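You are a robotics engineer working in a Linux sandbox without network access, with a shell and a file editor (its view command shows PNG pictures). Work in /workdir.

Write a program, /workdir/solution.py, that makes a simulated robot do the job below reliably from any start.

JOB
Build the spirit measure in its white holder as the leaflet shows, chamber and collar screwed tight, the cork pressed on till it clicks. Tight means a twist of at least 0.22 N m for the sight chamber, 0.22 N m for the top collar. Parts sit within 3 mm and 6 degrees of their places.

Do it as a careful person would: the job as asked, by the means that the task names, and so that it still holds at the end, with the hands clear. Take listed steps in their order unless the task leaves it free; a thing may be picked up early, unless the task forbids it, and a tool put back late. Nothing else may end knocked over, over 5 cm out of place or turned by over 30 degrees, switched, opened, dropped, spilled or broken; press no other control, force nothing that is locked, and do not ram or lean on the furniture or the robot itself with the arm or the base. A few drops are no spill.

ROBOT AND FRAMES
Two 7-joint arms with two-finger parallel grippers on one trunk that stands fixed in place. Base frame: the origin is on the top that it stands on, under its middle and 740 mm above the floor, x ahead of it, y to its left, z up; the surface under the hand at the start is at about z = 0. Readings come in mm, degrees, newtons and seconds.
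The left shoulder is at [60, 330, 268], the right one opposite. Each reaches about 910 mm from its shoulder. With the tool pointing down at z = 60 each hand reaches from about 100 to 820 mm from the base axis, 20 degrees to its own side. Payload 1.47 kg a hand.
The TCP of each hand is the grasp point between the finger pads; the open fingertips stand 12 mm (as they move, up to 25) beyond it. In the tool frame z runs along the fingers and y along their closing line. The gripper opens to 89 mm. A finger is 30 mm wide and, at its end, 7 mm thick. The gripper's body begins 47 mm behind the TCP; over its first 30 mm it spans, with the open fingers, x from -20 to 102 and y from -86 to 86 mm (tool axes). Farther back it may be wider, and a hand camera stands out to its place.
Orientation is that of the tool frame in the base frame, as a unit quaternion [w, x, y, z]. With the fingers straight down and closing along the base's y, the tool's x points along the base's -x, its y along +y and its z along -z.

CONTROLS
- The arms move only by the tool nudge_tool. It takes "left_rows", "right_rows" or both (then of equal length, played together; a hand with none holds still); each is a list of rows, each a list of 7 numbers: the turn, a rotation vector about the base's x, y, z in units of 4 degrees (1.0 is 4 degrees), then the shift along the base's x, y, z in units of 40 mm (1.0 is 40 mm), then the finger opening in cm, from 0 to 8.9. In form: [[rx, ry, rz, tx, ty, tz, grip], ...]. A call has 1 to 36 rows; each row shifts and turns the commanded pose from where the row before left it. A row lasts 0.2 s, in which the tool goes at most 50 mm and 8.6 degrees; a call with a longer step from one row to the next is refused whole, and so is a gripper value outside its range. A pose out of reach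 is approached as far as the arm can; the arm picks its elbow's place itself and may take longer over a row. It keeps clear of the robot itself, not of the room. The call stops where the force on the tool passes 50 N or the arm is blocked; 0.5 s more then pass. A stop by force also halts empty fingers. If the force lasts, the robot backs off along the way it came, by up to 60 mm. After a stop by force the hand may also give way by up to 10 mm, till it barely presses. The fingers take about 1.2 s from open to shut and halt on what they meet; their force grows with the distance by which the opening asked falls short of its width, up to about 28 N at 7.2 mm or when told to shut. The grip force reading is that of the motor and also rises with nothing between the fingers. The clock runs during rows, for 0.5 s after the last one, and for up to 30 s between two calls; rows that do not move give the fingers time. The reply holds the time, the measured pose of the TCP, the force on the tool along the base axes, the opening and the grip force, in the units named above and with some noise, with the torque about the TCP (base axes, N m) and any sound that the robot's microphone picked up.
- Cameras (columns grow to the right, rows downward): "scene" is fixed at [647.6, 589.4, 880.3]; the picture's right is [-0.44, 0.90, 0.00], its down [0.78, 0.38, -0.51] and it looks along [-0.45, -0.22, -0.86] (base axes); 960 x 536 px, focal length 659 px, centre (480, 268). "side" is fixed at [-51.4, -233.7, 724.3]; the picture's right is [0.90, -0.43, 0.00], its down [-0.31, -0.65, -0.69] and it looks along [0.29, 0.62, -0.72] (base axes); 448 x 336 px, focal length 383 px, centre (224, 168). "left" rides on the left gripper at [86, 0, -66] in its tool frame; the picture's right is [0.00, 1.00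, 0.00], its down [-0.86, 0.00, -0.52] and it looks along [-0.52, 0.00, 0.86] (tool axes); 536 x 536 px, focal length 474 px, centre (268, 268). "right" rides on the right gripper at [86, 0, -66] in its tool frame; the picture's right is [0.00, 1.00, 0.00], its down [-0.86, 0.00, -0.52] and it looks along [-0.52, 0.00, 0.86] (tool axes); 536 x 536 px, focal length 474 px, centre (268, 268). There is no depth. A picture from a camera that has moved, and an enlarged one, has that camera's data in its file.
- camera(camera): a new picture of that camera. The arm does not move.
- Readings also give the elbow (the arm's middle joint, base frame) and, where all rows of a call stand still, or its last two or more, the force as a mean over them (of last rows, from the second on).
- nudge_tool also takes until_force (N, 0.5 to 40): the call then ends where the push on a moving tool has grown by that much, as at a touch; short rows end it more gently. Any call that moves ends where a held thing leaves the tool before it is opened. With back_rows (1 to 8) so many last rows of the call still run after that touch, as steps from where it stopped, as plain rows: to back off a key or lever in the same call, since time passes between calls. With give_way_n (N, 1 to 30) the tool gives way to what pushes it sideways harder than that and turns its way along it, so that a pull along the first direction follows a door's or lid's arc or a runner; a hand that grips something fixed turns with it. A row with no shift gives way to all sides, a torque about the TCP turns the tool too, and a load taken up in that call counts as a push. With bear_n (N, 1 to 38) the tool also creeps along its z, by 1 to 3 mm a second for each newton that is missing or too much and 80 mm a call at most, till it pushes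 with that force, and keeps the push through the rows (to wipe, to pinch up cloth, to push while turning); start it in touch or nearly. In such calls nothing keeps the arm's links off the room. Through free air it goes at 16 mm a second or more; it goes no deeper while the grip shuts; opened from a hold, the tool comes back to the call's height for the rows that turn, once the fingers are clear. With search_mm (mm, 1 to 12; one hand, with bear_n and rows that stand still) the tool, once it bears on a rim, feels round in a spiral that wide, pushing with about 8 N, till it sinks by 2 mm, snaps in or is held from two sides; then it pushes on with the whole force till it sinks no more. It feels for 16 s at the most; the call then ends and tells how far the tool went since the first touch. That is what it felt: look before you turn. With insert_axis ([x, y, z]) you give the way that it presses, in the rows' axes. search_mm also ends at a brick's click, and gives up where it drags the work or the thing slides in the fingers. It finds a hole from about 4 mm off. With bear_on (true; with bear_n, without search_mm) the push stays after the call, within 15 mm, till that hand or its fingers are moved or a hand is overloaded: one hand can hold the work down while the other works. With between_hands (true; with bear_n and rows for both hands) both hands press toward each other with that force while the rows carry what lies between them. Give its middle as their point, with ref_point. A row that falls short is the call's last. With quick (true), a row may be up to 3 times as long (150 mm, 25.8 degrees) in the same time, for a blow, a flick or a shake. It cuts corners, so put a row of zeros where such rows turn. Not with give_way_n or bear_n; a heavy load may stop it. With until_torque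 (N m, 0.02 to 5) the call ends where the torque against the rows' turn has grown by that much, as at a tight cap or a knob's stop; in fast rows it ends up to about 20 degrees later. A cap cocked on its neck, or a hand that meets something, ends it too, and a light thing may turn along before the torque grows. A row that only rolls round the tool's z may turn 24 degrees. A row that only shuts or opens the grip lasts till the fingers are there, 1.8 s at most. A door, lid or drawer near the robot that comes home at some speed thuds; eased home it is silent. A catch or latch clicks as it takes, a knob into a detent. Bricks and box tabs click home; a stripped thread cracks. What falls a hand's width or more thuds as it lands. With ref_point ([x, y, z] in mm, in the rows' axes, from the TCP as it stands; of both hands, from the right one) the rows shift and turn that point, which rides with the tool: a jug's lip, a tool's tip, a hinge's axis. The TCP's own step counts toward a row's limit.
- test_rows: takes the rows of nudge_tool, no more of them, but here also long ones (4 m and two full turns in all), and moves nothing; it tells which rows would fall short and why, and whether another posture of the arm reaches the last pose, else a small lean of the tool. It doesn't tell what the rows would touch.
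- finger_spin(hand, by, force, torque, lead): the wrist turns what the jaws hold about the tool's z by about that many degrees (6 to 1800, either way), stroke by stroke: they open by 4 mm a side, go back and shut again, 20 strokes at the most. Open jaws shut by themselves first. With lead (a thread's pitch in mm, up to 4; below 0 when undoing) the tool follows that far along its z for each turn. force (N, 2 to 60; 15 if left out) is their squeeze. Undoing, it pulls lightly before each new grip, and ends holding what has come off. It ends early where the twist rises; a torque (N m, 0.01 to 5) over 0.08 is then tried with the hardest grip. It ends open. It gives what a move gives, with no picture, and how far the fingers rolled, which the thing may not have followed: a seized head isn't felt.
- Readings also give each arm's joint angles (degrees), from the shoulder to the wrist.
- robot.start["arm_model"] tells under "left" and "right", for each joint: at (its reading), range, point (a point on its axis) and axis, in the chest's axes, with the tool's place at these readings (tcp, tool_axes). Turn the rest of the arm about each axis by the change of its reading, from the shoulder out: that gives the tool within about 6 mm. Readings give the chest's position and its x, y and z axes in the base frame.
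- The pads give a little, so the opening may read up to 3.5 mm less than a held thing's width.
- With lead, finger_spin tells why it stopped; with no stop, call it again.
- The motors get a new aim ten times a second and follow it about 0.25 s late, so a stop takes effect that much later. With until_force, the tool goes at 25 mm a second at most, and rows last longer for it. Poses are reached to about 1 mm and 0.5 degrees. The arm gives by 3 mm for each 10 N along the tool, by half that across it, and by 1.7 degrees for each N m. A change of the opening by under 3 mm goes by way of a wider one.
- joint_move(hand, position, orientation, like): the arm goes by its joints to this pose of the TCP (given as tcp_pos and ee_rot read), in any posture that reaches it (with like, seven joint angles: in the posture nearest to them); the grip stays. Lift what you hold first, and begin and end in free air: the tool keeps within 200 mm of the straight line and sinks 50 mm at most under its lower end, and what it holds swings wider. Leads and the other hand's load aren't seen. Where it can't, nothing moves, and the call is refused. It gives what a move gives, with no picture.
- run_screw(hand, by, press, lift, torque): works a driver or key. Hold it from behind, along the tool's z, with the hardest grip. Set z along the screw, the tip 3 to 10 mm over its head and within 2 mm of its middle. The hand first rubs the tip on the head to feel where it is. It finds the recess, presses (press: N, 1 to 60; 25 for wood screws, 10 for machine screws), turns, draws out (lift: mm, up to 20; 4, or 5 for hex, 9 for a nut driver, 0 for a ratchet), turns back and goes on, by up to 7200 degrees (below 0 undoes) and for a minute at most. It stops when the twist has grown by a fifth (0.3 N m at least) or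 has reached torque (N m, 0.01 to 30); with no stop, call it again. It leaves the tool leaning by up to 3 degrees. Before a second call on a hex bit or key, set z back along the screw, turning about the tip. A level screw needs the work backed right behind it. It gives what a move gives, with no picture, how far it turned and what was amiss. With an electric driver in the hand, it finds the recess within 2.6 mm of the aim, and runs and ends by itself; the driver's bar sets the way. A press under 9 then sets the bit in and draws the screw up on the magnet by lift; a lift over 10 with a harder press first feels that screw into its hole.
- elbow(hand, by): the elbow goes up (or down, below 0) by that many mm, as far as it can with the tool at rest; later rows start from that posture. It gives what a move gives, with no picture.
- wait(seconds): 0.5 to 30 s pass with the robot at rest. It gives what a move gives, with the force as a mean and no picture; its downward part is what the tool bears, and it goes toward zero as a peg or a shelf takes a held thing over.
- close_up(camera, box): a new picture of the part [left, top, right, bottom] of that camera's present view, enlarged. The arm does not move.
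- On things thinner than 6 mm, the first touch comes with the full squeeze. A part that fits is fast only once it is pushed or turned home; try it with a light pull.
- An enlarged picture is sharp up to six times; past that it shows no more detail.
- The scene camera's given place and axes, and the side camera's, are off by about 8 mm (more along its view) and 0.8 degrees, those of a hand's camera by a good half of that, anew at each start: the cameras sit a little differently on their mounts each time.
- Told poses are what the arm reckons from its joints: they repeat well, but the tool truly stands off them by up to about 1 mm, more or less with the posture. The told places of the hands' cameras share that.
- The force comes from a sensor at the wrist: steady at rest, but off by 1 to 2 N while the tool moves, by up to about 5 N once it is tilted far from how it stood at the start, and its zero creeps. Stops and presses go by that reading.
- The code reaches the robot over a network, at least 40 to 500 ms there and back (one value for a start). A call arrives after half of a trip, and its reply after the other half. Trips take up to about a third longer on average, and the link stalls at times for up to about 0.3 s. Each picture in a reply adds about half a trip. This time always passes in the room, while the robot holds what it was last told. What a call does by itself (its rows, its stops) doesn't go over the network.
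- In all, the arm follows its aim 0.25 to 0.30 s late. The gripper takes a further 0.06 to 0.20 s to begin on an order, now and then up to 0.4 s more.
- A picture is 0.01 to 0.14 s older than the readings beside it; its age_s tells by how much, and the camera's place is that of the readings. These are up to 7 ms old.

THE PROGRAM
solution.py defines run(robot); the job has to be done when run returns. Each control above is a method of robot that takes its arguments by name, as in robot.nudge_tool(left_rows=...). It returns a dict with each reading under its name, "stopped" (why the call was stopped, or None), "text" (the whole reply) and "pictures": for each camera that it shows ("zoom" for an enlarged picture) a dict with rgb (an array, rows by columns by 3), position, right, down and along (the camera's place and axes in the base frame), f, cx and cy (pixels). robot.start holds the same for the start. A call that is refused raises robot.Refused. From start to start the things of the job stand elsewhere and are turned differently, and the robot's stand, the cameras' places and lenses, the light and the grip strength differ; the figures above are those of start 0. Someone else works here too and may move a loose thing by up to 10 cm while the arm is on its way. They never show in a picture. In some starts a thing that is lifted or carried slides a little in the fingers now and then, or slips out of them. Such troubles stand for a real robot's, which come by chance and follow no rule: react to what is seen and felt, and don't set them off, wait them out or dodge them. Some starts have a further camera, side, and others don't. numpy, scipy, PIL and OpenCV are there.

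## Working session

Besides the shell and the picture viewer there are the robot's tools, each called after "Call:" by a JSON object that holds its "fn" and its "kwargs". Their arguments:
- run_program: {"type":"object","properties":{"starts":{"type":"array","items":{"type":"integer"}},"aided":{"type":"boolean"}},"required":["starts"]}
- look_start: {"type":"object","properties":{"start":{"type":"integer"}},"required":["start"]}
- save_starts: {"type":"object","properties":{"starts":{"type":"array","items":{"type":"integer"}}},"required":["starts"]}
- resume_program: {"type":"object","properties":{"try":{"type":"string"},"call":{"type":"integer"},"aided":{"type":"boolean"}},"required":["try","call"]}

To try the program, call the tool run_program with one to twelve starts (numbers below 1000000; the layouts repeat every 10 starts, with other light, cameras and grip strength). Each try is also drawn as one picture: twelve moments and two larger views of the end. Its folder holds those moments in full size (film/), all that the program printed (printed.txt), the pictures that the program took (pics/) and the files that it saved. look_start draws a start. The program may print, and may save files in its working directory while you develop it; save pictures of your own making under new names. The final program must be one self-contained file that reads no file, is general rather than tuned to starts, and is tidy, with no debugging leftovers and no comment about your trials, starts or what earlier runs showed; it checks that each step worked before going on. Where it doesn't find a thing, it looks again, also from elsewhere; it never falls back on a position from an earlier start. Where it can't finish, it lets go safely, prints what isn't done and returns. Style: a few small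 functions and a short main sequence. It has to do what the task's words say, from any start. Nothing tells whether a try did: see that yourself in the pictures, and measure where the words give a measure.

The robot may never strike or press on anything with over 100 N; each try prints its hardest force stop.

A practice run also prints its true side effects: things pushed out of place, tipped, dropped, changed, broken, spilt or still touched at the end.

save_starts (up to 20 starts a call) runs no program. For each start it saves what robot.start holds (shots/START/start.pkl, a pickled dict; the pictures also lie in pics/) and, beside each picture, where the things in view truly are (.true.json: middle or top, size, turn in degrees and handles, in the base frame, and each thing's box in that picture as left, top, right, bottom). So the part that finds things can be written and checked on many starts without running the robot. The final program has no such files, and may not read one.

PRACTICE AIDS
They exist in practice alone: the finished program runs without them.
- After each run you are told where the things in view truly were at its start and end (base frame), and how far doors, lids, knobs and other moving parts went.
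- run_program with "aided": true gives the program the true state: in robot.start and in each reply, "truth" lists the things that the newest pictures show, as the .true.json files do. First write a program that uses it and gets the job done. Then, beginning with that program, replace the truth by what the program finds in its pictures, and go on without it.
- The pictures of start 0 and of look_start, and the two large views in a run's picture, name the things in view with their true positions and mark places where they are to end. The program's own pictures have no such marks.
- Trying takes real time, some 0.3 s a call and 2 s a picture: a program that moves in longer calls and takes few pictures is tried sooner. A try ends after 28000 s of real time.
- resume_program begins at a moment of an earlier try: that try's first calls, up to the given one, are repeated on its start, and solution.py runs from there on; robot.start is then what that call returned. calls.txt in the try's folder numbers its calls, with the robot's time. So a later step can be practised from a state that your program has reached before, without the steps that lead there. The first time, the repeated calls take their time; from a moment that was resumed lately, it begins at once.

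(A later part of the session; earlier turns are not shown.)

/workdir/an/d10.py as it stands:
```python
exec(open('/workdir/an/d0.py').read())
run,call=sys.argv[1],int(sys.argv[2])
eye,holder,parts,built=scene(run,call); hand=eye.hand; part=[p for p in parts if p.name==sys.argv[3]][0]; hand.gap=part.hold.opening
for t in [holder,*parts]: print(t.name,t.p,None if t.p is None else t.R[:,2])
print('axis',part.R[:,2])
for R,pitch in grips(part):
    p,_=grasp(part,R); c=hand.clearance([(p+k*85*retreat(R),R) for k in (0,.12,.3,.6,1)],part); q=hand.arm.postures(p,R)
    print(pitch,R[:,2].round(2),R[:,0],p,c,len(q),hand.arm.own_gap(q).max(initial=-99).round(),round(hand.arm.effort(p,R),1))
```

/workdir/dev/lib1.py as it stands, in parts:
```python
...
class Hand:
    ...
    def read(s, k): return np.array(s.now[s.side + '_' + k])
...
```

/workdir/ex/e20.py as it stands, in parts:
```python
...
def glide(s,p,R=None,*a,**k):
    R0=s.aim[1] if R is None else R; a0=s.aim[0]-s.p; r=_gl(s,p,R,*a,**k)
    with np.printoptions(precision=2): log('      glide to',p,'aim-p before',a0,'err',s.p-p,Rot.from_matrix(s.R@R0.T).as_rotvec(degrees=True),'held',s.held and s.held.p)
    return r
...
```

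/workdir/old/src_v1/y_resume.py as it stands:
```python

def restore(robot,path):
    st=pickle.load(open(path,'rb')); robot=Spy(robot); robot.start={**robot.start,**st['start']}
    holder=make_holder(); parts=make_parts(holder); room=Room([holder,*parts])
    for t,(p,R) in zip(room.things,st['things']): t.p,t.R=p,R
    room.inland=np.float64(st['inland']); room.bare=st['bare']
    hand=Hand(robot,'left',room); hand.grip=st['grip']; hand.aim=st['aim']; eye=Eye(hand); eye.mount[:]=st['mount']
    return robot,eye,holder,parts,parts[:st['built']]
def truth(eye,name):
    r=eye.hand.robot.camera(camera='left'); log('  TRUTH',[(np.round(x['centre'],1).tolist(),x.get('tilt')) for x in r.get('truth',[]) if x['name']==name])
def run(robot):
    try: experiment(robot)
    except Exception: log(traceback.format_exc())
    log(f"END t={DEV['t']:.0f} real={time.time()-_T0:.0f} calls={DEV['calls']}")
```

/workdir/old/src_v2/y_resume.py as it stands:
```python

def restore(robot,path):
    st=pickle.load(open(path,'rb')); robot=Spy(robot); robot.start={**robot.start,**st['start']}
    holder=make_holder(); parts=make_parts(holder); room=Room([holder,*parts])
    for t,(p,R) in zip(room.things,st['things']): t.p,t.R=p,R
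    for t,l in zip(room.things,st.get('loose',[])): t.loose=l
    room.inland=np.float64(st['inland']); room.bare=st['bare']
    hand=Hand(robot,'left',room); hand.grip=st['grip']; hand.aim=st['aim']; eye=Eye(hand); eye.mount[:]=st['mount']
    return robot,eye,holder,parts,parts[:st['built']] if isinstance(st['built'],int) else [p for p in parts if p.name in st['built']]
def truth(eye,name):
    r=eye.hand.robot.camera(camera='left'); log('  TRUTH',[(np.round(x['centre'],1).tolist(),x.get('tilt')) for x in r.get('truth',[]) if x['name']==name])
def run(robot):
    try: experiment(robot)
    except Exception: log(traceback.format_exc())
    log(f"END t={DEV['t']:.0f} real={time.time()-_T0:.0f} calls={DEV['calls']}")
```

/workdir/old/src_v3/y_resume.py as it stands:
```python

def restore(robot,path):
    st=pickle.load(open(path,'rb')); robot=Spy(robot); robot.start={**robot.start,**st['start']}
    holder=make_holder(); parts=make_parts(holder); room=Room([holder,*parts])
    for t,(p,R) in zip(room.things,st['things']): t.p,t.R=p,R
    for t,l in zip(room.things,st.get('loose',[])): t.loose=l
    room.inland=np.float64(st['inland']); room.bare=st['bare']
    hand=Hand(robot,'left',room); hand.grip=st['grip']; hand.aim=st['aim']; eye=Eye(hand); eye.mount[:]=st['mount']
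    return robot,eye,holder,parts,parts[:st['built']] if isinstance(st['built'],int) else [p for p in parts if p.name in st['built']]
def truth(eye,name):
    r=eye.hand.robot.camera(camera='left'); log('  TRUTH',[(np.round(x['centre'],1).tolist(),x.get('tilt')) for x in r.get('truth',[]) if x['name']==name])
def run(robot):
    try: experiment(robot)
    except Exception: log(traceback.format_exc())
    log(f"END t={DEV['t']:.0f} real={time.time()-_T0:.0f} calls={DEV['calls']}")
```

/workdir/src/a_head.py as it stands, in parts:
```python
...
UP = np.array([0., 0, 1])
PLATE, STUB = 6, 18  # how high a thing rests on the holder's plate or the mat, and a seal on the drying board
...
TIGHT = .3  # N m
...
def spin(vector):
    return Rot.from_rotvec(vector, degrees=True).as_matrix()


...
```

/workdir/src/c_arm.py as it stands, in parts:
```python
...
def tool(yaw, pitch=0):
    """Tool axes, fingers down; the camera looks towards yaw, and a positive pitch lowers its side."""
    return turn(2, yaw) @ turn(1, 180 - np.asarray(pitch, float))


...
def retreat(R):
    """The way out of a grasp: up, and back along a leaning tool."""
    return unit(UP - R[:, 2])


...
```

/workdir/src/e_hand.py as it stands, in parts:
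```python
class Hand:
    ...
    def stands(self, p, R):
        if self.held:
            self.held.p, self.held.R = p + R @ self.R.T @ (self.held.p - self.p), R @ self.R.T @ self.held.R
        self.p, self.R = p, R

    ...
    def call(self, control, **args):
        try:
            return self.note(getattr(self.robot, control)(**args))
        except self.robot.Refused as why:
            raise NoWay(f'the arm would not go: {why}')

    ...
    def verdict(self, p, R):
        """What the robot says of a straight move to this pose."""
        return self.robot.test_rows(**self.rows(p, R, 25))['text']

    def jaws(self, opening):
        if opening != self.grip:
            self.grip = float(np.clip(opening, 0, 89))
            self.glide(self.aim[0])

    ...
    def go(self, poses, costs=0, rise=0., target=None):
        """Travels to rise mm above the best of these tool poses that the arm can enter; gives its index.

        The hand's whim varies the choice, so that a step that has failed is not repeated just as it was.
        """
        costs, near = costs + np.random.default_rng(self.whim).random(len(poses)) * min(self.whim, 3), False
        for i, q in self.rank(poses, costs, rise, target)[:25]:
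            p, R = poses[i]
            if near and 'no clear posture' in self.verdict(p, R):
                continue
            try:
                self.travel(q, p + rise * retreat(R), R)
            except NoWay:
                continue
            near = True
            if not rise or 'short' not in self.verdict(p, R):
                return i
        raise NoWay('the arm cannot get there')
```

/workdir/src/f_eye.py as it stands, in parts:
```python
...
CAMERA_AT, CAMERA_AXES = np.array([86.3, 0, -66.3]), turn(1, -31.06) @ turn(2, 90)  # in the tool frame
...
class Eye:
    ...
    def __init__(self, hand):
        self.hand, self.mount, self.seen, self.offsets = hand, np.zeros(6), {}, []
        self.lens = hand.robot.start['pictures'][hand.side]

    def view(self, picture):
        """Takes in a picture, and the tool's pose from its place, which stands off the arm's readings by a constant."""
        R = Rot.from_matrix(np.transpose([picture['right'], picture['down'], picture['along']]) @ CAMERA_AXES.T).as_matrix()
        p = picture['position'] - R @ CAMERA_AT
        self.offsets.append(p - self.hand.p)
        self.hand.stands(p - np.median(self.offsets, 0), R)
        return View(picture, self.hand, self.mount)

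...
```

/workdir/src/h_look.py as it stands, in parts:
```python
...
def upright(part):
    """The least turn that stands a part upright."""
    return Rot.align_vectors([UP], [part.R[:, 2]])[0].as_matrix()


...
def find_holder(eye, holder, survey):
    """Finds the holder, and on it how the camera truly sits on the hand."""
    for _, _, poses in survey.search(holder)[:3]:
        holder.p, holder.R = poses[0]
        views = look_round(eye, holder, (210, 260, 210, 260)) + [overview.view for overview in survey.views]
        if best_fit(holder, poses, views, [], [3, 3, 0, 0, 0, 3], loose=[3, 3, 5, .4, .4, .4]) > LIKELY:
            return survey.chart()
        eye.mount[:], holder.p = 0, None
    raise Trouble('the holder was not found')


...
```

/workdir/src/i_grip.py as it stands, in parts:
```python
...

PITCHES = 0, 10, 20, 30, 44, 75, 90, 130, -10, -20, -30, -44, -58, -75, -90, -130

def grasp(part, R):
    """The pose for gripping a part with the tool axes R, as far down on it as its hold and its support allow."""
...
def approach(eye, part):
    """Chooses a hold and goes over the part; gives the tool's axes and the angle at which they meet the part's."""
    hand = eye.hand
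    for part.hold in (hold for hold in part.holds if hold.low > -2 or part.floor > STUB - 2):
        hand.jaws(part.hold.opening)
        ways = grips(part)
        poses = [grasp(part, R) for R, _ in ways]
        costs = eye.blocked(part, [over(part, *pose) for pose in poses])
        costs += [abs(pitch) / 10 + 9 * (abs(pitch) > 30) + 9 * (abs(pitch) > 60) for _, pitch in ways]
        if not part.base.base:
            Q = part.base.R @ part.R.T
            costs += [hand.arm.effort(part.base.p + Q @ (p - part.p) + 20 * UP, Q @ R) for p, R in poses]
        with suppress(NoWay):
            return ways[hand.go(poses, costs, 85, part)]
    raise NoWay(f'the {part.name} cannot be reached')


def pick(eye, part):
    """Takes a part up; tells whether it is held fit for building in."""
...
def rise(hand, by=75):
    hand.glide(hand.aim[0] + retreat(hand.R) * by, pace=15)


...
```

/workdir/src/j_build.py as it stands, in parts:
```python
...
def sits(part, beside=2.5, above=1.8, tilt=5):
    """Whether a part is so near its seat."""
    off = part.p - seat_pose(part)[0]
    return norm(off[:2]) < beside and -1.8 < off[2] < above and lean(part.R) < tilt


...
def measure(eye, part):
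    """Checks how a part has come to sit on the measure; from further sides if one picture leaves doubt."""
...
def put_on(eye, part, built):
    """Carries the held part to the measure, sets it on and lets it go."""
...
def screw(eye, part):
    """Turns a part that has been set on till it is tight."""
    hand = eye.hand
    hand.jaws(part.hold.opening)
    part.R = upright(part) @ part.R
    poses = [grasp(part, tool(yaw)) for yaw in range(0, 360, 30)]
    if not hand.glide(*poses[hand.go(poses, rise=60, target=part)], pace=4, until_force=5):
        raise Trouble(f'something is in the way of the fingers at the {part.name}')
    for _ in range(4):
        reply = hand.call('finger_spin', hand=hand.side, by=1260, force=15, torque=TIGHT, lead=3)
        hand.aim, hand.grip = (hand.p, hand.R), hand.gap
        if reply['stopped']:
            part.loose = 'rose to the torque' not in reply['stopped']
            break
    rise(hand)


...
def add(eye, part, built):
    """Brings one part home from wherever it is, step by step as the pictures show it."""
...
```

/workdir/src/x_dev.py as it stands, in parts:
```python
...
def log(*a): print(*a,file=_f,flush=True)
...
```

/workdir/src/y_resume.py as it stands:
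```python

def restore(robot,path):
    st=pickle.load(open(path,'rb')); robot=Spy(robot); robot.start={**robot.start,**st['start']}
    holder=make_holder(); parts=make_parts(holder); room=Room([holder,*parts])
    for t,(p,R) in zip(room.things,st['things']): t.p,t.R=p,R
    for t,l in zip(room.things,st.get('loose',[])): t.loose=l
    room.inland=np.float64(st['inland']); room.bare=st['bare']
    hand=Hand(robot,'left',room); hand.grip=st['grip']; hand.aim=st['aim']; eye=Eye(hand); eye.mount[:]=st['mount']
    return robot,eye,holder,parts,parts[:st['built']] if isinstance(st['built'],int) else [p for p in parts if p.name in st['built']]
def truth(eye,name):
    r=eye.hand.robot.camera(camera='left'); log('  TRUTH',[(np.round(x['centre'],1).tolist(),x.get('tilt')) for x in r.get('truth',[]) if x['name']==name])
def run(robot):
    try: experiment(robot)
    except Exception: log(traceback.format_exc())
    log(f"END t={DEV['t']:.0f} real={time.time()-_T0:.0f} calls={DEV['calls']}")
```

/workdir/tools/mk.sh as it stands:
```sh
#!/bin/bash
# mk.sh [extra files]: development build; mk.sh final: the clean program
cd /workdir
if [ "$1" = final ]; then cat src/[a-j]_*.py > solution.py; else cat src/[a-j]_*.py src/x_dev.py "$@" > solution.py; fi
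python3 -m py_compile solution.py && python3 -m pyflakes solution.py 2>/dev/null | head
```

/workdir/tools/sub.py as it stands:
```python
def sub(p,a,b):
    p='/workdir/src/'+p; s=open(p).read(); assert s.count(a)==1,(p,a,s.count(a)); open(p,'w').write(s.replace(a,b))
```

```bash
cd /workdir; mkdir -p old/src_v4; cp src/* old/src_v4/; cat tools/sub.py; cat > /tmp/ed.py <<'E'
exec(open('/workdir/tools/sub.py').read())
sub('f_eye.py','''        """Takes in a picture, and the tool's pose from its place, which stands off the arm's readings by a constant."""
        R = Rot.from_matrix(np.transpose([picture['right'], picture['down'], picture['along']]) @ CAMERA_AXES.T).as_matrix()
        p = picture['position'] - R @ CAMERA_AT
        self.offsets.append(p - self.hand.p)
        self.hand.stands(p - np.median(self.offsets, 0), R)
''','''        """Takes in a picture, and the tool's pose from its place: that is off the TCP by constants in base and tool axes."""
        R = Rot.from_matrix(np.transpose([picture['right'], picture['down'], picture['along']]) @ CAMERA_AXES.T).as_matrix()
        self.offsets = np.vstack([self.offsets, np.c_[np.eye(3), R, picture['position'] - self.hand.p]])
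        constants = np.linalg.lstsq(self.offsets[:, :6], self.offsets[:, 6], rcond=None)[0]
        self.hand.stands(picture['position'] - self.offsets[-3:, :6] @ constants, R)
''')
sub('f_eye.py',"np.zeros(6), {}, []","np.zeros(6), {}, np.zeros((0, 7))")
sub('i_grip.py',"PITCHES = 0, 10, 20, 30, 44, 75, 90, 130, -10, -20, -30, -44, -58, -75, -90, -130","PITCHES = 0, 10, 20, 30, 44, 75, 90, 103, 116, 130, -10, -20, -30, -44, -58, -75, -90, -103, -116, -130")
sub('h_look.py',"loose=[3, 3, 5, .4, .4, .4]","loose=[3, 3, 7, .4, .4, .4]")
E
python3 /tmp/ed.py; tools/mk.sh; OMP_NUM_THREADS=1 python3 an/d10.py 036_start117 114 spring | tail -16; OMP_NUM_THREADS=1 python3 an/d10.py 036_start118 134 spring | awk '$0 !~ /-99.0/' | cut -c1-170 | head -70
```

```text
def sub(p,a,b):
    p='/workdir/src/'+p; s=open(p).read(); assert s.count(a)==1,(p,a,s.count(a)); open(p,'w').write(s.replace(a,b))
axis [-1.    0.   -0.01]
30 [ 0.87 -0.   -0.49] [ 0.49 -0.    0.87] [222.95 416.36  25.35] [11.47 20.27 32.9  41.02 54.14] 0 -99.0 30.0
44 [ 0.73 -0.   -0.69] [ 0.69 -0.    0.73] [223.86 416.36  27.89] [11.5  20.87 34.91 58.32 75.78] 0 -99.0 30.0
75 [ 0.27 -0.   -0.96] [ 0.96 -0.    0.27] [230.55 416.36  28.68] [11.68 20.72 32.6  45.16 59.58] 0 -99.0 30.0
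90 [ 0.01 -0.   -1.  ] [ 1.   -0.    0.01] [235.62 416.36  26.62] [11.8  16.29 26.95 37.11 47.46] 4 -4.0 10.1
103 [-0.21  0.   -0.98] [ 0.98 -0.   -0.21] [240.61 416.36  28.34] [11.71 15.11 24.24 31.4  39.05] 27 48.0 0.9
116 [-0.43  0.   -0.9 ] [ 0.9  -0.   -0.43] [245.9  416.35  29.17] [ 4.05 12.4  18.57 22.   30.8 ] 10 99.0 0.0
130 [-0.63  0.   -0.77] [ 0.77 -0.   -0.63] [251.65 416.35  28.71] [-10.02  -0.35   4.96  10.25  21.77] 13 126.0 0.0
-30 [ 0.87 -0.   -0.49] [-0.49  0.   -0.87] [222.95 416.36  25.35] [-31.45 -22.65  -9.45  12.55  29.1 ] 0 -99.0 30.0
-44 [ 0.73 -0.   -0.69] [-0.69  0.   -0.73] [223.86 416.36  27.89] [-0.65  8.71 22.4  34.75 49.64] 0 -99.0 30.0
-58 [ 0.54 -0.   -0.84] [-0.84  0.   -0.54] [226.14 416.36  29.1 ] [11.57 21.35 36.03 53.76 72.1 ] 0 -99.0 30.0
-75 [ 0.27 -0.   -0.96] [-0.96  0.   -0.27] [230.55 416.36  28.68] [11.68 20.72 32.6  45.16 59.58] 0 -99.0 30.0
-90 [ 0.01 -0.   -1.  ] [-1.    0.   -0.01] [235.62 416.36  26.62] [11.8  16.29 26.95 37.11 47.46] 2 -37.0 25.2
-103 [-0.21  0.   -0.98] [-0.98  0.    0.21] [240.61 416.36  28.34] [11.71 15.11 24.24 31.4  39.05] 19 48.0 1.2
-116 [-0.43  0.   -0.9 ] [-0.9   0.    0.43] [245.9  416.35  29.17] [ 4.05 12.4  18.57 22.   30.8 ] 6 71.0 1.5
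-130 [-0.63  0.   -0.77] [-0.77  0.    0.63] [251.65 416.35  28.71] [-10.02  -0.35   4.96  10.25  21.77] 6 98.0 1.5
holder [305.02 449.98   0.  ] [ 0. -0.  1.]
valve body [303.69 449.29   5.41] [0.01 0.   1.  ]
spring [ 96.44 418.87   0.  ] [-0.  0.  1.]
plunger [139.92 490.51   0.  ] [-0.  0.  1.]
lower seal [236.03 573.63  18.  ] [ 0. -0.  1.]
sight chamber [246.51 317.11   0.  ] [ 0. -0.  1.]
upper seal [224.05 652.39  18.  ] [ 0. -0.  1.]
top collar [178.96 345.23   0.  ] [0. 0. 1.]
size ring [436.35 435.76   0.  ] [-0.  0.  1.]
cork [394.92 324.72   0.  ] [-0.  0.  1.]
axis [-0.  0.  1.]
-44 [-0.69 -0.   -0.72] [-0.72  0.    0.69] [100.37 418.87  43.23] [15.42 21.93 30.02 42.91 67.41] 10 2.0 5.3
-58 [-0.85 -0.   -0.53] [-0.53  0.    0.85] [104.37 418.87  40.95] [13.11 21.6  29.22 43.25 63.23] 3 15.0 3.6
-30 [-0.48 -0.13 -0.87] [-0.84 -0.22  0.5 ] [ 96.14 418.79  44.17] [16.95 23.29 32.87 46.31 65.81] 10 -12.0 13.6
-44 [-0.67 -0.18 -0.72] [-0.69 -0.19  0.69] [100.24 419.89  43.23] [16.43 24.55 33.62 45.53 64.53] 8 -1.0 5.6
-58 [-0.82 -0.22 -0.53] [-0.51 -0.14  0.85] [104.1  420.93  40.95] [ 7.09 14.96 28.62 42.77 58.09] 4 17.0 2.8
-30 [-0.43 -0.25 -0.87] [-0.75 -0.43  0.5 ] [ 96.17 418.72  44.17] [13.23 22.22 33.72 47.11 66.83] 21 -22.0 15.2
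-44 [-0.6  -0.35 -0.72] [-0.62 -0.36  0.69] [ 99.84 420.84  43.23] [17.88 26.16 33.28 44.84 63.93] 5 -3.0 6.6
-58 [-0.73 -0.42 -0.53] [-0.46 -0.26  0.85] [103.31 422.84  40.95] [ 3.44 11.89 25.65 39.6  55.57] 7 19.0 2.3
-30 [-0.35 -0.35 -0.87] [-0.61 -0.61  0.5 ] [ 96.22 418.66  44.17] [16.49 22.22 30.8  43.72 65.37] 21 -30.0 18.7
-44 [-0.49 -0.49 -0.72] [-0.51 -0.51  0.69] [ 99.22 421.65  43.23] [17.81 25.07 30.18 43.93 66.1 ] 3 -5.0 7.9
-58 [-0.6  -0.6  -0.53] [-0.37 -0.37  0.85] [102.05 424.48  40.95] [ 1.49  9.44 22.67 41.07 56.29] 9 20.0 2.0
-30 [-0.25 -0.43 -0.87] [-0.43 -0.75  0.5 ] [ 96.29 418.61  44.17] [16.23 20.62 28.37 41.7  64.05] 20 -35.0 21.1
-44 [-0.35 -0.6  -0.72] [-0.36 -0.62  0.69] [ 98.4  422.28  43.23] [13.79 21.38 26.49 42.34 66.89] 1 -6.0 9.1
-58 [-0.42 -0.73 -0.53] [-0.26 -0.46  0.85] [100.4  425.74  40.95] [ 3.41 10.9  24.28 42.19 59.18] 10 20.0 2.2
-30 [-0.13 -0.48 -0.87] [-0.22 -0.84  0.5 ] [ 96.36 418.58  44.17] [13.32 17.55 25.75 41.7  62.98] 20 -35.0 21.2
-44 [-0.18 -0.67 -0.72] [-0.19 -0.69  0.69] [ 97.45 422.67  43.23] [13.28 17.28 25.14 40.78 65.24] 1 -6.0 9.2
-58 [-0.22 -0.82 -0.53] [-0.14 -0.51  0.85] [ 98.49 426.54  40.95] [ 1.03  9.26 22.62 40.32 55.67] 10 20.0 2.2
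-30 [-0.   -0.5  -0.87] [-0.   -0.87  0.5 ] [ 96.44 418.57  44.17] [10.48 15.53 24.8  40.46 62.04] 21 -30.0 18.8
-44 [-0.   -0.69 -0.72] [-0.   -0.72  0.69] [ 96.44 422.8   43.23] [ 9.76 15.26 23.51 40.96 63.81] 3 -5.0 7.9
-58 [-0.   -0.85 -0.53] [-0.   -0.53  0.85] [ 96.44 426.81  40.95] [ 4.76 13.05 22.71 39.91 56.07] 9 20.0 2.0
-30 [ 0.13 -0.48 -0.87] [ 0.22 -0.84  0.5 ] [ 96.52 418.58  44.17] [ 9.8  15.53 24.12 40.63 62.72] 22 -22.0 15.4
-44 [ 0.18 -0.67 -0.72] [ 0.19 -0.69  0.69] [ 95.42 422.67  43.23] [ 9.76 15.26 23.51 40.26 65.17] 5 -3.0 6.7
-58 [ 0.22 -0.82 -0.53] [ 0.14 -0.51  0.85] [ 94.38 426.54  40.95] [ 7.02 14.93 23.38 43.98 59.16] 7 19.0 2.5
-30 [ 0.25 -0.43 -0.87] [ 0.43 -0.75  0.5 ] [ 96.59 418.61  44.17] [ 6.55 15.53 23.05 40.63 63.67] 10 -12.0 12.3
-44 [ 0.35 -0.6  -0.72] [ 0.36 -0.62  0.69] [ 94.47 422.28  43.23] [ 9.76 15.26 25.14 43.29 68.94] 7 -1.0 5.7
-58 [ 0.42 -0.73 -0.53] [ 0.26 -0.46  0.85] [ 92.47 425.74  40.95] [10.41 14.93 24.34 46.76 65.07] 5 17.0 3.5
-44 [ 0.49 -0.49 -0.72] [ 0.51 -0.51  0.69] [ 93.66 421.65  43.23] [ 9.76 15.94 25.52 41.91 68.13] 10 2.0 5.2
-58 [ 0.6  -0.6  -0.53] [ 0.37 -0.37  0.85] [ 90.83 424.48  40.95] [ 9.74 15.6  23.38 44.34 73.06] 2 15.0 4.5
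44 [-0.6   0.35 -0.72] [ 0.62 -0.36 -0.69] [ 99.84 416.91  43.23] [-0.92  1.13  7.6  14.33 32.81] 10 -28.0 18.9
-44 [ 0.6  -0.35 -0.72] [ 0.62 -0.36  0.69] [ 93.03 420.84  43.23] [11.78 18.29 28.6  42.34 66.93] 13 -9.0 9.5
44 [-0.67  0.18 -0.72] [ 0.69 -0.19 -0.69] [100.24 417.86  43.23] [16.28 20.35 25.52 35.74 50.96] 20 -10.0 9.1
-44 [ 0.67 -0.18 -0.72] [ 0.69 -0.19  0.69] [ 92.64 419.89  43.23] [14.81 21.77 30.02 42.91 60.47] 4 -27.0 20.2
30 [-0.5   0.   -0.87] [ 0.87 -0.   -0.5 ] [ 96.13 418.87  44.17] [16.32 22.2  31.7  43.53 64.81] 3 -6.0 10.8
44 [-0.69  0.   -0.72] [ 0.72 -0.   -0.69] [100.37 418.87  43.23] [15.42 21.93 30.02 42.91 52.2 ] 17 9.0 3.0
-58 [ 0.85 -0.   -0.53] [ 0.53 -0.    0.85] [ 88.5  418.87  40.95] [ 7.69 15.71 17.66 20.86 25.13] 1 -39.0 26.4
30 [-0.48 -0.13 -0.87] [ 0.84  0.22 -0.5 ] [ 96.14 418.79  44.17] [16.95 23.29 32.87 46.31 65.81] 18 10.0 5.5
44 [-0.67 -0.18 -0.72] [ 0.69  0.19 -0.69] [100.24 419.89  43.23] [16.43 24.55 33.62 40.99 50.48] 15 15.0 1.4
-58 [ 0.82  0.22 -0.53] [0.51 0.14 0.85] [ 88.77 416.82  40.95] [-6.59 -1.05  8.99 25.22 31.64] 3 -58.0 30.0
30 [-0.43 -0.25 -0.87] [ 0.75  0.43 -0.5 ] [ 96.17 418.72  44.17] [13.23 22.22 33.72 47.11 66.83] 29 12.0 4.3
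44 [-0.6  -0.35 -0.72] [ 0.62  0.36 -0.69] [ 99.84 420.84  43.23] [17.88 26.16 33.28 44.84 63.93] 12 15.0 1.0
30 [-0.35 -0.35 -0.87] [ 0.61  0.61 -0.5 ] [ 96.22 418.66  44.17] [16.49 22.22 30.8  43.72 65.37] 29 12.0 3.8
44 [-0.49 -0.49 -0.72] [ 0.51  0.51 -0.69] [ 99.22 421.65  43.23] [16.56 23.25 30.18 43.93 66.1 ] 10 16.0 0.9
30 [-0.25 -0.43 -0.87] [ 0.43  0.75 -0.5 ] [ 96.29 418.61  44.17] [14.68 20.62 28.37 41.7  64.05] 28 12.0 3.5
44 [-0.35 -0.6  -0.72] [ 0.36  0.62 -0.69] [ 98.4  422.28  43.23] [10.19 17.65 26.49 42.34 66.89] 9 16.0 0.9
30 [-0.13 -0.48 -0.87] [ 0.22  0.84 -0.5 ] [ 96.36 418.58  44.17] [13.32 17.55 25.75 41.7  62.98] 28 12.0 3.5
44 [-0.18 -0.67 -0.72] [ 0.19  0.69 -0.69] [ 97.45 422.67  43.23] [13.28 17.28 25.14 40.78 65.24] 9 16.0 0.9
30 [-0.   -0.5  -0.87] [ 0.    0.87 -0.5 ] [ 96.44 418.57  44.17] [10.48 15.53 24.8  40.46 62.04] 29 12.0 3.8
44 [-0.   -0.69 -0.72] [ 0.    0.72 -0.69] [ 96.44 422.8   43.23] [ 9.76 15.26 23.51 40.96 63.81] 10 16.0 0.9
30 [ 0.13 -0.48 -0.87] [-0.22  0.84 -0.5 ] [ 96.52 418.58  44.17] [ 9.8  15.53 24.12 40.63 62.72] 30 11.0 4.9
44 [ 0.18 -0.67 -0.72] [-0.19  0.69 -0.69] [ 95.42 422.67  43.23] [ 9.76 15.26 23.51 40.26 65.17] 12 15.0 1.0
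30 [ 0.25 -0.43 -0.87] [-0.43  0.75 -0.5 ] [ 96.59 418.61  44.17] [ 6.55 15.53 23.05 40.63 63.67] 18 -2.0 8.3
44 [ 0.35 -0.6  -0.72] [-0.36  0.62 -0.69] [ 94.47 422.28  43.23] [ 9.76 15.26 25.14 43.29 68.94] 14 15.0 1.4
-58 [-0.42  0.73 -0.53] [-0.26  0.46  0.85] [100.4  412.    40.95] [-6.11 -0.49  7.34 23.92 48.08] 4 -59.0 30.0
30 [ 0.35 -0.35 -0.87] [-0.61  0.61 -0.5 ] [ 96.65 418.66  44.17] [ 9.8  14.46 25.75 41.7  62.72] 3 -35.0 23.6
44 [ 0.49 -0.49 -0.72] [-0.51  0.51 -0.69] [ 93.66 421.65  43.23] [ 9.76 15.94 25.52 41.91 68.13] 17 9.0 2.8
-58 [-0.6   0.6  -0.53] [-0.37  0.37  0.85] [102.05 413.26  40.95] [-17.49  -9.59   4.11  28.96  47.8 ] 1 -40.0 26.9
44 [ 0.6  -0.35 -0.72] [-0.62  0.36 -0.69] [ 93.03 420.84  43.23] [11.78 18.29 28.6  42.34 66.93] 20 -9.0 8.7
-44 [-0.6   0.35 -0.72] [-0.62  0.36  0.69] [ 99.84 416.91  43.23] [10.93 18.24 24.18 40.51 60.67] 3 -28.0 21.0
44 [ 0.67 -0.18 -0.72] [-0.69  0.19 -0.69] [ 92.64 419.89  43.23] [14.81 21.77 30.02 42.91 60.47] 10 -27.0 18.5
```

```bash
cd /workdir; cat > /tmp/ed.py <<'E'
exec(open('/workdir/tools/sub.py').read())
sub('e_hand.py',"""            if not rise or 'short' not in self.verdict(p, R):""","""            if not rise or 'short' not in self.verdict(p - 8 * retreat(R), R):""")
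sub('i_grip.py',"""    for part.hold in (hold for hold in part.holds if hold.low > -2 or part.floor > STUB - 2):
        hand.jaws(part.hold.opening)
""","""    for hold in (hold for hold in part.holds if hold.low > -2 or part.floor > STUB - 2):
        part.hold = hold
        hand.jaws(hold.opening)
""")
sub('j_build.py','''    """Turns a part that has been set on till it is tight."""''','''    """Turns a part that has been set on till it is tight; one that went tight short of its seat is first undone."""''')
sub('j_build.py','''    for _ in range(4):
        reply = hand.call('finger_spin', hand=hand.side, by=1260, force=15, torque=TIGHT, lead=3)
        hand.aim, hand.grip = (hand.p, hand.R), hand.gap
        if reply['stopped']:
            part.loose = 'rose to the torque' not in reply['stopped']
            break
    rise(hand)
''','''    if not part.loose:
        hand.call('finger_spin', hand=hand.side, by=-1080, force=25, torque=2 * TIGHT, lead=-3)
    for _ in range(4):
        stop = hand.call('finger_spin', hand=hand.side, by=1260, force=15, torque=TIGHT, lead=3)['stopped'] or ''
        hand.aim, hand.grip, part.loose = (hand.p, hand.R), hand.gap, 'rose to the torque' not in stop
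        if stop:
            break
    rise(hand)
''')
E
python3 /tmp/ed.py; grep -aE "^(ADD|SCREW)|finge" runs/036_start119/log.txt | cut -c1-250; ls ex; cat ex/$(ls -t ex | head -1)
```

```text
ADD valve body call 88 t=186 real=257
ADD spring call 115 t=235 real=314
ADD plunger call 137 t=266 real=356
ADD lower seal call 161 t=303 real=398
ADD sight chamber call 187 t=337 real=443
SCREW sight chamber call 209 t=370 real=487
    #213 443s finge  p=[304.9 401.1 108.5] lean=1 yaw=-11 gap=56.8 g=0.0 F=[ 0.7  0.2 -0.4]    1000.0
    #214 468s finge  p=[304.6 400.7 107.6] lean=0 yaw=65 gap=56.0 g=0.1 F=[ 0.8  0.2 -0.4]  the twist at the wrist rose to the torque asked for  90.0
ADD upper seal call 216 t=469 real=597
ADD top collar call 244 t=505 real=647
SCREW top collar call 266 t=533 real=687
    #270 606s finge  p=[304.9 401.7 136.2] lean=0 yaw=-21 gap=59.7 g=0.0 F=[ 0.5  0.1 -0.3]    1100.0
    #271 628s finge  p=[304.7 401.9 136.6] lean=0 yaw=155 gap=58.3 g=0.0 F=[ 0.4 -0.3 -0.4]  the twist at the wrist rose to the torque asked for  1.0
ADD size ring call 273 t=629 real=819
ADD cork call 296 t=661 real=857
e1.py
e2.py
e20.py
e3.py
e4.py
_gl=Hand.glide
def glide(s,p,R=None,*a,**k):
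    R0=s.aim[1] if R is None else R; a0=s.aim[0]-s.p; r=_gl(s,p,R,*a,**k)
    with np.printoptions(precision=2): log('      glide to',p,'aim-p before',a0,'err',s.p-p,Rot.from_matrix(s.R@R0.T).as_rotvec(degrees=True),'held',s.held and s.held.p)
    return r
Hand.glide=glide
def experiment(robot):
    robot,eye,holder,parts,built=restore(robot,'/workdir/runs/032_start104/state_560.pkl')
    add(eye,parts[0],built); built.append(parts[0]); add(eye,parts[1],built)
```

```bash
cd /workdir; cat > ex/e5.py <<'E'
def experiment(robot):
    robot,eye,holder,parts,built=restore(robot,'/workdir/runs/036_start119/state_187.pkl')
    part=parts[4]; hand=eye.hand
    pick(eye,part); put_on(eye,part,built); measure(eye,part)
    hand.jaws(part.hold.opening); part.R=upright(part)@part.R
    poses=[grasp(part,tool(yaw)) for yaw in range(0,360,30)]
    p,R=poses[hand.go(poses,rise=60,target=part)]; hand.glide(p,R,pace=4,until_force=5)
    hand.jaws(30); Q=spin(R[:,0]*9); foot=part.p+UP*4
    hand.glide(foot+Q@(p-foot),Q@R,pace=2); truth(eye,'sight chamber')
    r=hand.call('finger_spin',hand='left',by=400,force=15,torque=TIGHT,lead=3); log(r['text'][:900]); hand.aim,hand.grip=(hand.p,hand.R),hand.gap
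    part.loose='rose to' not in (r['stopped'] or ''); rise(hand); truth(eye,'sight chamber')
    measure(eye,part); add(eye,part,built); truth(eye,'sight chamber')
    log('NOW UNDO'); screw(eye,part); measure(eye,part); log(part.loose,sits(part)); truth(eye,'sight chamber')
E
tools/mk.sh src/y_resume.py ex/e5.py
```

```text
(no output)
```

Call:
{"fn": "resume_program", "kwargs": {"try": "036_start119", "call": 187, "aided": true}}

```text
start 119: the program ran to its end; ended at 521 s after 49 calls; force stops 0; side effects: none; picture: runs/037_start119/film.png
truly, at the start (base frame, mm): valve body middle [158.0, 483.0, 30.0], turned 83.0 degrees; valve spring middle [340.0, 266.0, 13.0], turned -83.0 degrees; plunger middle [374.0, 675.0, 25.0], turned 167.0 degrees; chamber seal middle [262.0, 585.0, 21.0], turned 13.0 degrees; chamber seal middle [281.0, 507.0, 21.0], turned 13.0 degrees; size ring middle [322.0, 204.0, 6.0], turned 96.0 degrees; sight chamber middle [434.0, 415.0, 34.0], turned 73.0 degrees; top collar middle [233.0, 225.0, 27.0], turned 135.0 degrees; bottle cork middle [428.0, 323.0, 13.0], turned 81.0 degrees; linen organiser middle [152.0, 910.0, 18.0], turned -180.0 degrees; measure leaflet middle [589.0, 321.0, 133.0], turned -94.0 degrees; shaker leaflet middle [559.0, -180.0, 133.0], turned -90.0 degrees; shaker mat middle [255.0, 35.0, 3.0], turned -90.0 degrees; divider middle [380.0, 745.0, 34.0], turned 180.0 degrees; drying board middle [310.0, 555.0, 16.0], turned -77.0 degrees; small shaker middle [250.0, -153.0, 68.0], turned -90.0 degrees
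truly, at the end (base frame, mm): valve body middle [312.0, 400.0, 36.0], turned -89.0 degrees; valve spring middle [305.0, 400.0, 65.0], turned -49.0 degrees; plunger middle [304.0, 400.0, 83.0], turned 144.0 degrees; chamber seal middle [306.0, 401.0, 49.0], turned -16.0 degrees; chamber seal middle [281.0, 507.0, 21.0], turned 13.0 degrees; size ring middle [322.0, 204.0, 6.0], turned 96.0 degrees; sight chamber middle [305.0, 400.0, 86.0], turned 60.0 degrees; top collar middle [233.0, 225.0, 27.0], turned 135.0 degrees; bottle cork middle [428.0, 323.0, 13.0], turned 81.0 degrees; drying board middle [310.0, 555.0, 16.0], turned -77.0 degrees; measure leaflet middle [589.0, 321.0, 133.0], turned -94.0 degrees; grip block middle [335.0, -380.0, 61.0], turned -90.0 degrees; mixing ball middle [335.0, -458.0, 26.0], turned 0.0 degrees; divider middle [380.0, 745.0, 34.0], turned 180.0 degrees; divider rest middle [380.0, 745.0, 10.0], turned 180.0 degrees; shaker mat middle [255.0, 35.0, 3.0], turned -90.0 degrees
```

```bash
cd /workdir; tail -n +22 runs/037_start119/log.txt | cut -c1-330
```

```text
    #20 367s nudge  p=[305.2 400.1 113.9] lean=0 yaw=75 gap=52.8 g=0.1 F=[ 0.5 -0.2 -0.3]    
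    #21 368s nudge  p=[305.  399.7 188.6] lean=0 yaw=75 gap=52.8 g=0.1 F=[ 0.5  0.  -0.5]    
  FIT measure[0.67,0.67] sight chamber v6 m=0.67 p=[305.3 400.3  60.7] d=[-0.6  0.4 -0.3] lean=0.5 yaw=-0 ERR=[-0.4  0.3 -0.3] tilt=0
    #23 371s joint  p=[305.5 399.8 174. ] lean=0 yaw=90 gap=52.8 g=0.0 F=[ 0.5 -0.1 -0.5] q=[ -16  -42    0  161    0   61 -106]   
    #25 375s nudge 5 p=[305.8 400.1 113. ] lean=0 yaw=90 gap=52.8 g=0.1 F=[ 0.3 -0.1 -0.2]    
    #26 376s nudge  p=[305.7 400.1 113.1] lean=0 yaw=90 gap=37.7 g=28.0 F=[ 0.3 -0.2 -0.3]    
    #27 378s nudge  p=[295.4 399.2 112.9] lean=7 yaw=90 gap=38.0 g=27.6 F=[-5.1 -0.8  3.8]    
  TRUTH [([298.0, 399.0, 96.0], 5)]
    #29 410s finge  p=[289.9 400.4 121.2] lean=9 yaw=50 gap=56.8 g=0.1 F=[ 0.8  0.4 -0.8]    400.0
t: 409.9
left_tcp_pos: [289.9, 400.4, 121.2]
left_ee_rot: [0.07, -0.418, 0.905, -0.037]
left_contact_force: [0.8, 0.4, -0.8]
left_mean force: [0.67, 0.2, -0.88]
left_ft_torque: [-0.07, 0.09, 0.0]
left_finger_gap: 56.8
left_gripper_force: 0.1
left_joint angles: [4.0, -55.4, -31.8, 175.6, -29.9, 50.0, -129.4]
left_elbow: [-153.1, 373.1, 471.0]
right_tcp_pos: [331.0, -519.5, 399.9]
right_ee_rot: [0.002, 1.0, 0.001, 0.001]
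right_contact_force: [0.1, -0.3, 0.1]
right_mean force: [0.1, -0.41, 0.23]
right_ft_torque: [0.07, 0.01, 0.02]
right_finger_gap: 88.7
right_gripper_force: 0.1
right_joint angles: [-32.9, -26.7, -1.4, 114.1, -0.8, 92.4, -34.3]
right_elbow: [-11.9, -285.0, 553.1]
chest position: [-0.1, 0.1, 267.9]
chest axes: [[1.0, 0.0, 0.0], [0.0, 1.0, 0.0], [0.0, 0.0, 1.0]]
fingers rolled: 400.0
strokes: 4
    #30 412s nudge  p=[283.3 401.1 196.5] lean=9 yaw=50 gap=56.8 g=0.0 F=[ 0.9  0.4 -0.7]    
  TRUTH [([305.0, 401.0, 92.0], 0)]
  FIT measure[0.67,0.67] sight chamber v7 m=0.67 p=[304.8 401.4  57.9] d=[-1.1  1.5 -3.1] lean=0.4 yaw=-0 ERR=[ 0.   0.3 -0.1] tilt=0
ADD sight chamber call 32 t=412 real=482
SCREW sight chamber call 32 t=412 real=482
    #33 414s nudge  p=[283.3 401.2 196.2] lean=9 yaw=50 gap=52.8 g=0.1 F=[ 0.9  0.3 -0.8]    
    #34 416s joint  p=[305.1 401.3 171.4] lean=0 yaw=60 gap=52.8 g=0.1 F=[ 0.1  0.  -0.5] q=[ -10  -42   -6  162   -5   60 -132]   
    #36 419s nudge 5 p=[304.7 401.4 111.4] lean=0 yaw=60 gap=52.8 g=0.0 F=[ 0.8  0.2 -0.3]    
    #37 480s finge  p=[305.4 401.7 106.5] lean=0 yaw=136 gap=56.8 g=0.1 F=[ 0.8 -0.3 -0.7]  the twist at the wrist rose to the torque asked for  687.0
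    #38 482s nudge  p=[304.5 400.9 181.9] lean=0 yaw=136 gap=56.8 g=0.1 F=[ 0.6 -0.1 -0.7]    
  FIT measure[0.65,0.65] sight chamber v8 m=0.65 p=[304.2 400.7  51.8] d=[-1.8  0.8 -0.2] lean=0.2 yaw=-0 ERR=[-0.7  0.7 -0.2] tilt=0
  TRUTH [([305.0, 400.0, 86.0], 0)]
NOW UNDO
SCREW sight chamber call 40 t=482 real=562
    #41 485s nudge  p=[304.7 401.1 181.7] lean=0 yaw=136 gap=52.8 g=0.0 F=[ 0.6  0.  -0.7]    
    #42 486s joint  p=[304.  400.5 165.7] lean=0 yaw=150 gap=52.8 g=0.0 F=[ 1.1  0.3 -0.5] q=[-14 -42  -2 163  -1  59 -45]   
    #44 490s nudge 5 p=[303.7 400.5 105.5] lean=0 yaw=150 gap=52.8 g=0.0 F=[ 0.7  0.  -0.4]    
    #45 500s finge  p=[306.1 399.8 112.5] lean=0 yaw=40 gap=37.7 g=28.1 F=[ 0.9 -0.1 -1.9]  it has come off its thread and is still held  -250.0
    #46 518s finge  p=[306.1 400.2 109.6] lean=0 yaw=-168 gap=56.8 g=0.0 F=[ 0.5 -0.2 -0.5]  the twist at the wrist rose to the torque asked for  260.0
    #47 520s nudge  p=[305.8 399.9 184.7] lean=0 yaw=-168 gap=56.8 g=0.1 F=[ 0.7  0.  -0.6]    
  FIT measure[0.66,0.66] sight chamber v9 m=0.66 p=[304.3 399.8  51.7] d=[-1.7 -0.1 -0.3] lean=0.2 yaw=-0 ERR=[-0.7 -0.1 -0.3] tilt=0
False True
  TRUTH [([305.0, 400.0, 86.0], 0)]
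END t=520 real=617 calls=49
```

```bash
cd /workdir; tools/mk.sh
```

```text
(no output)
```

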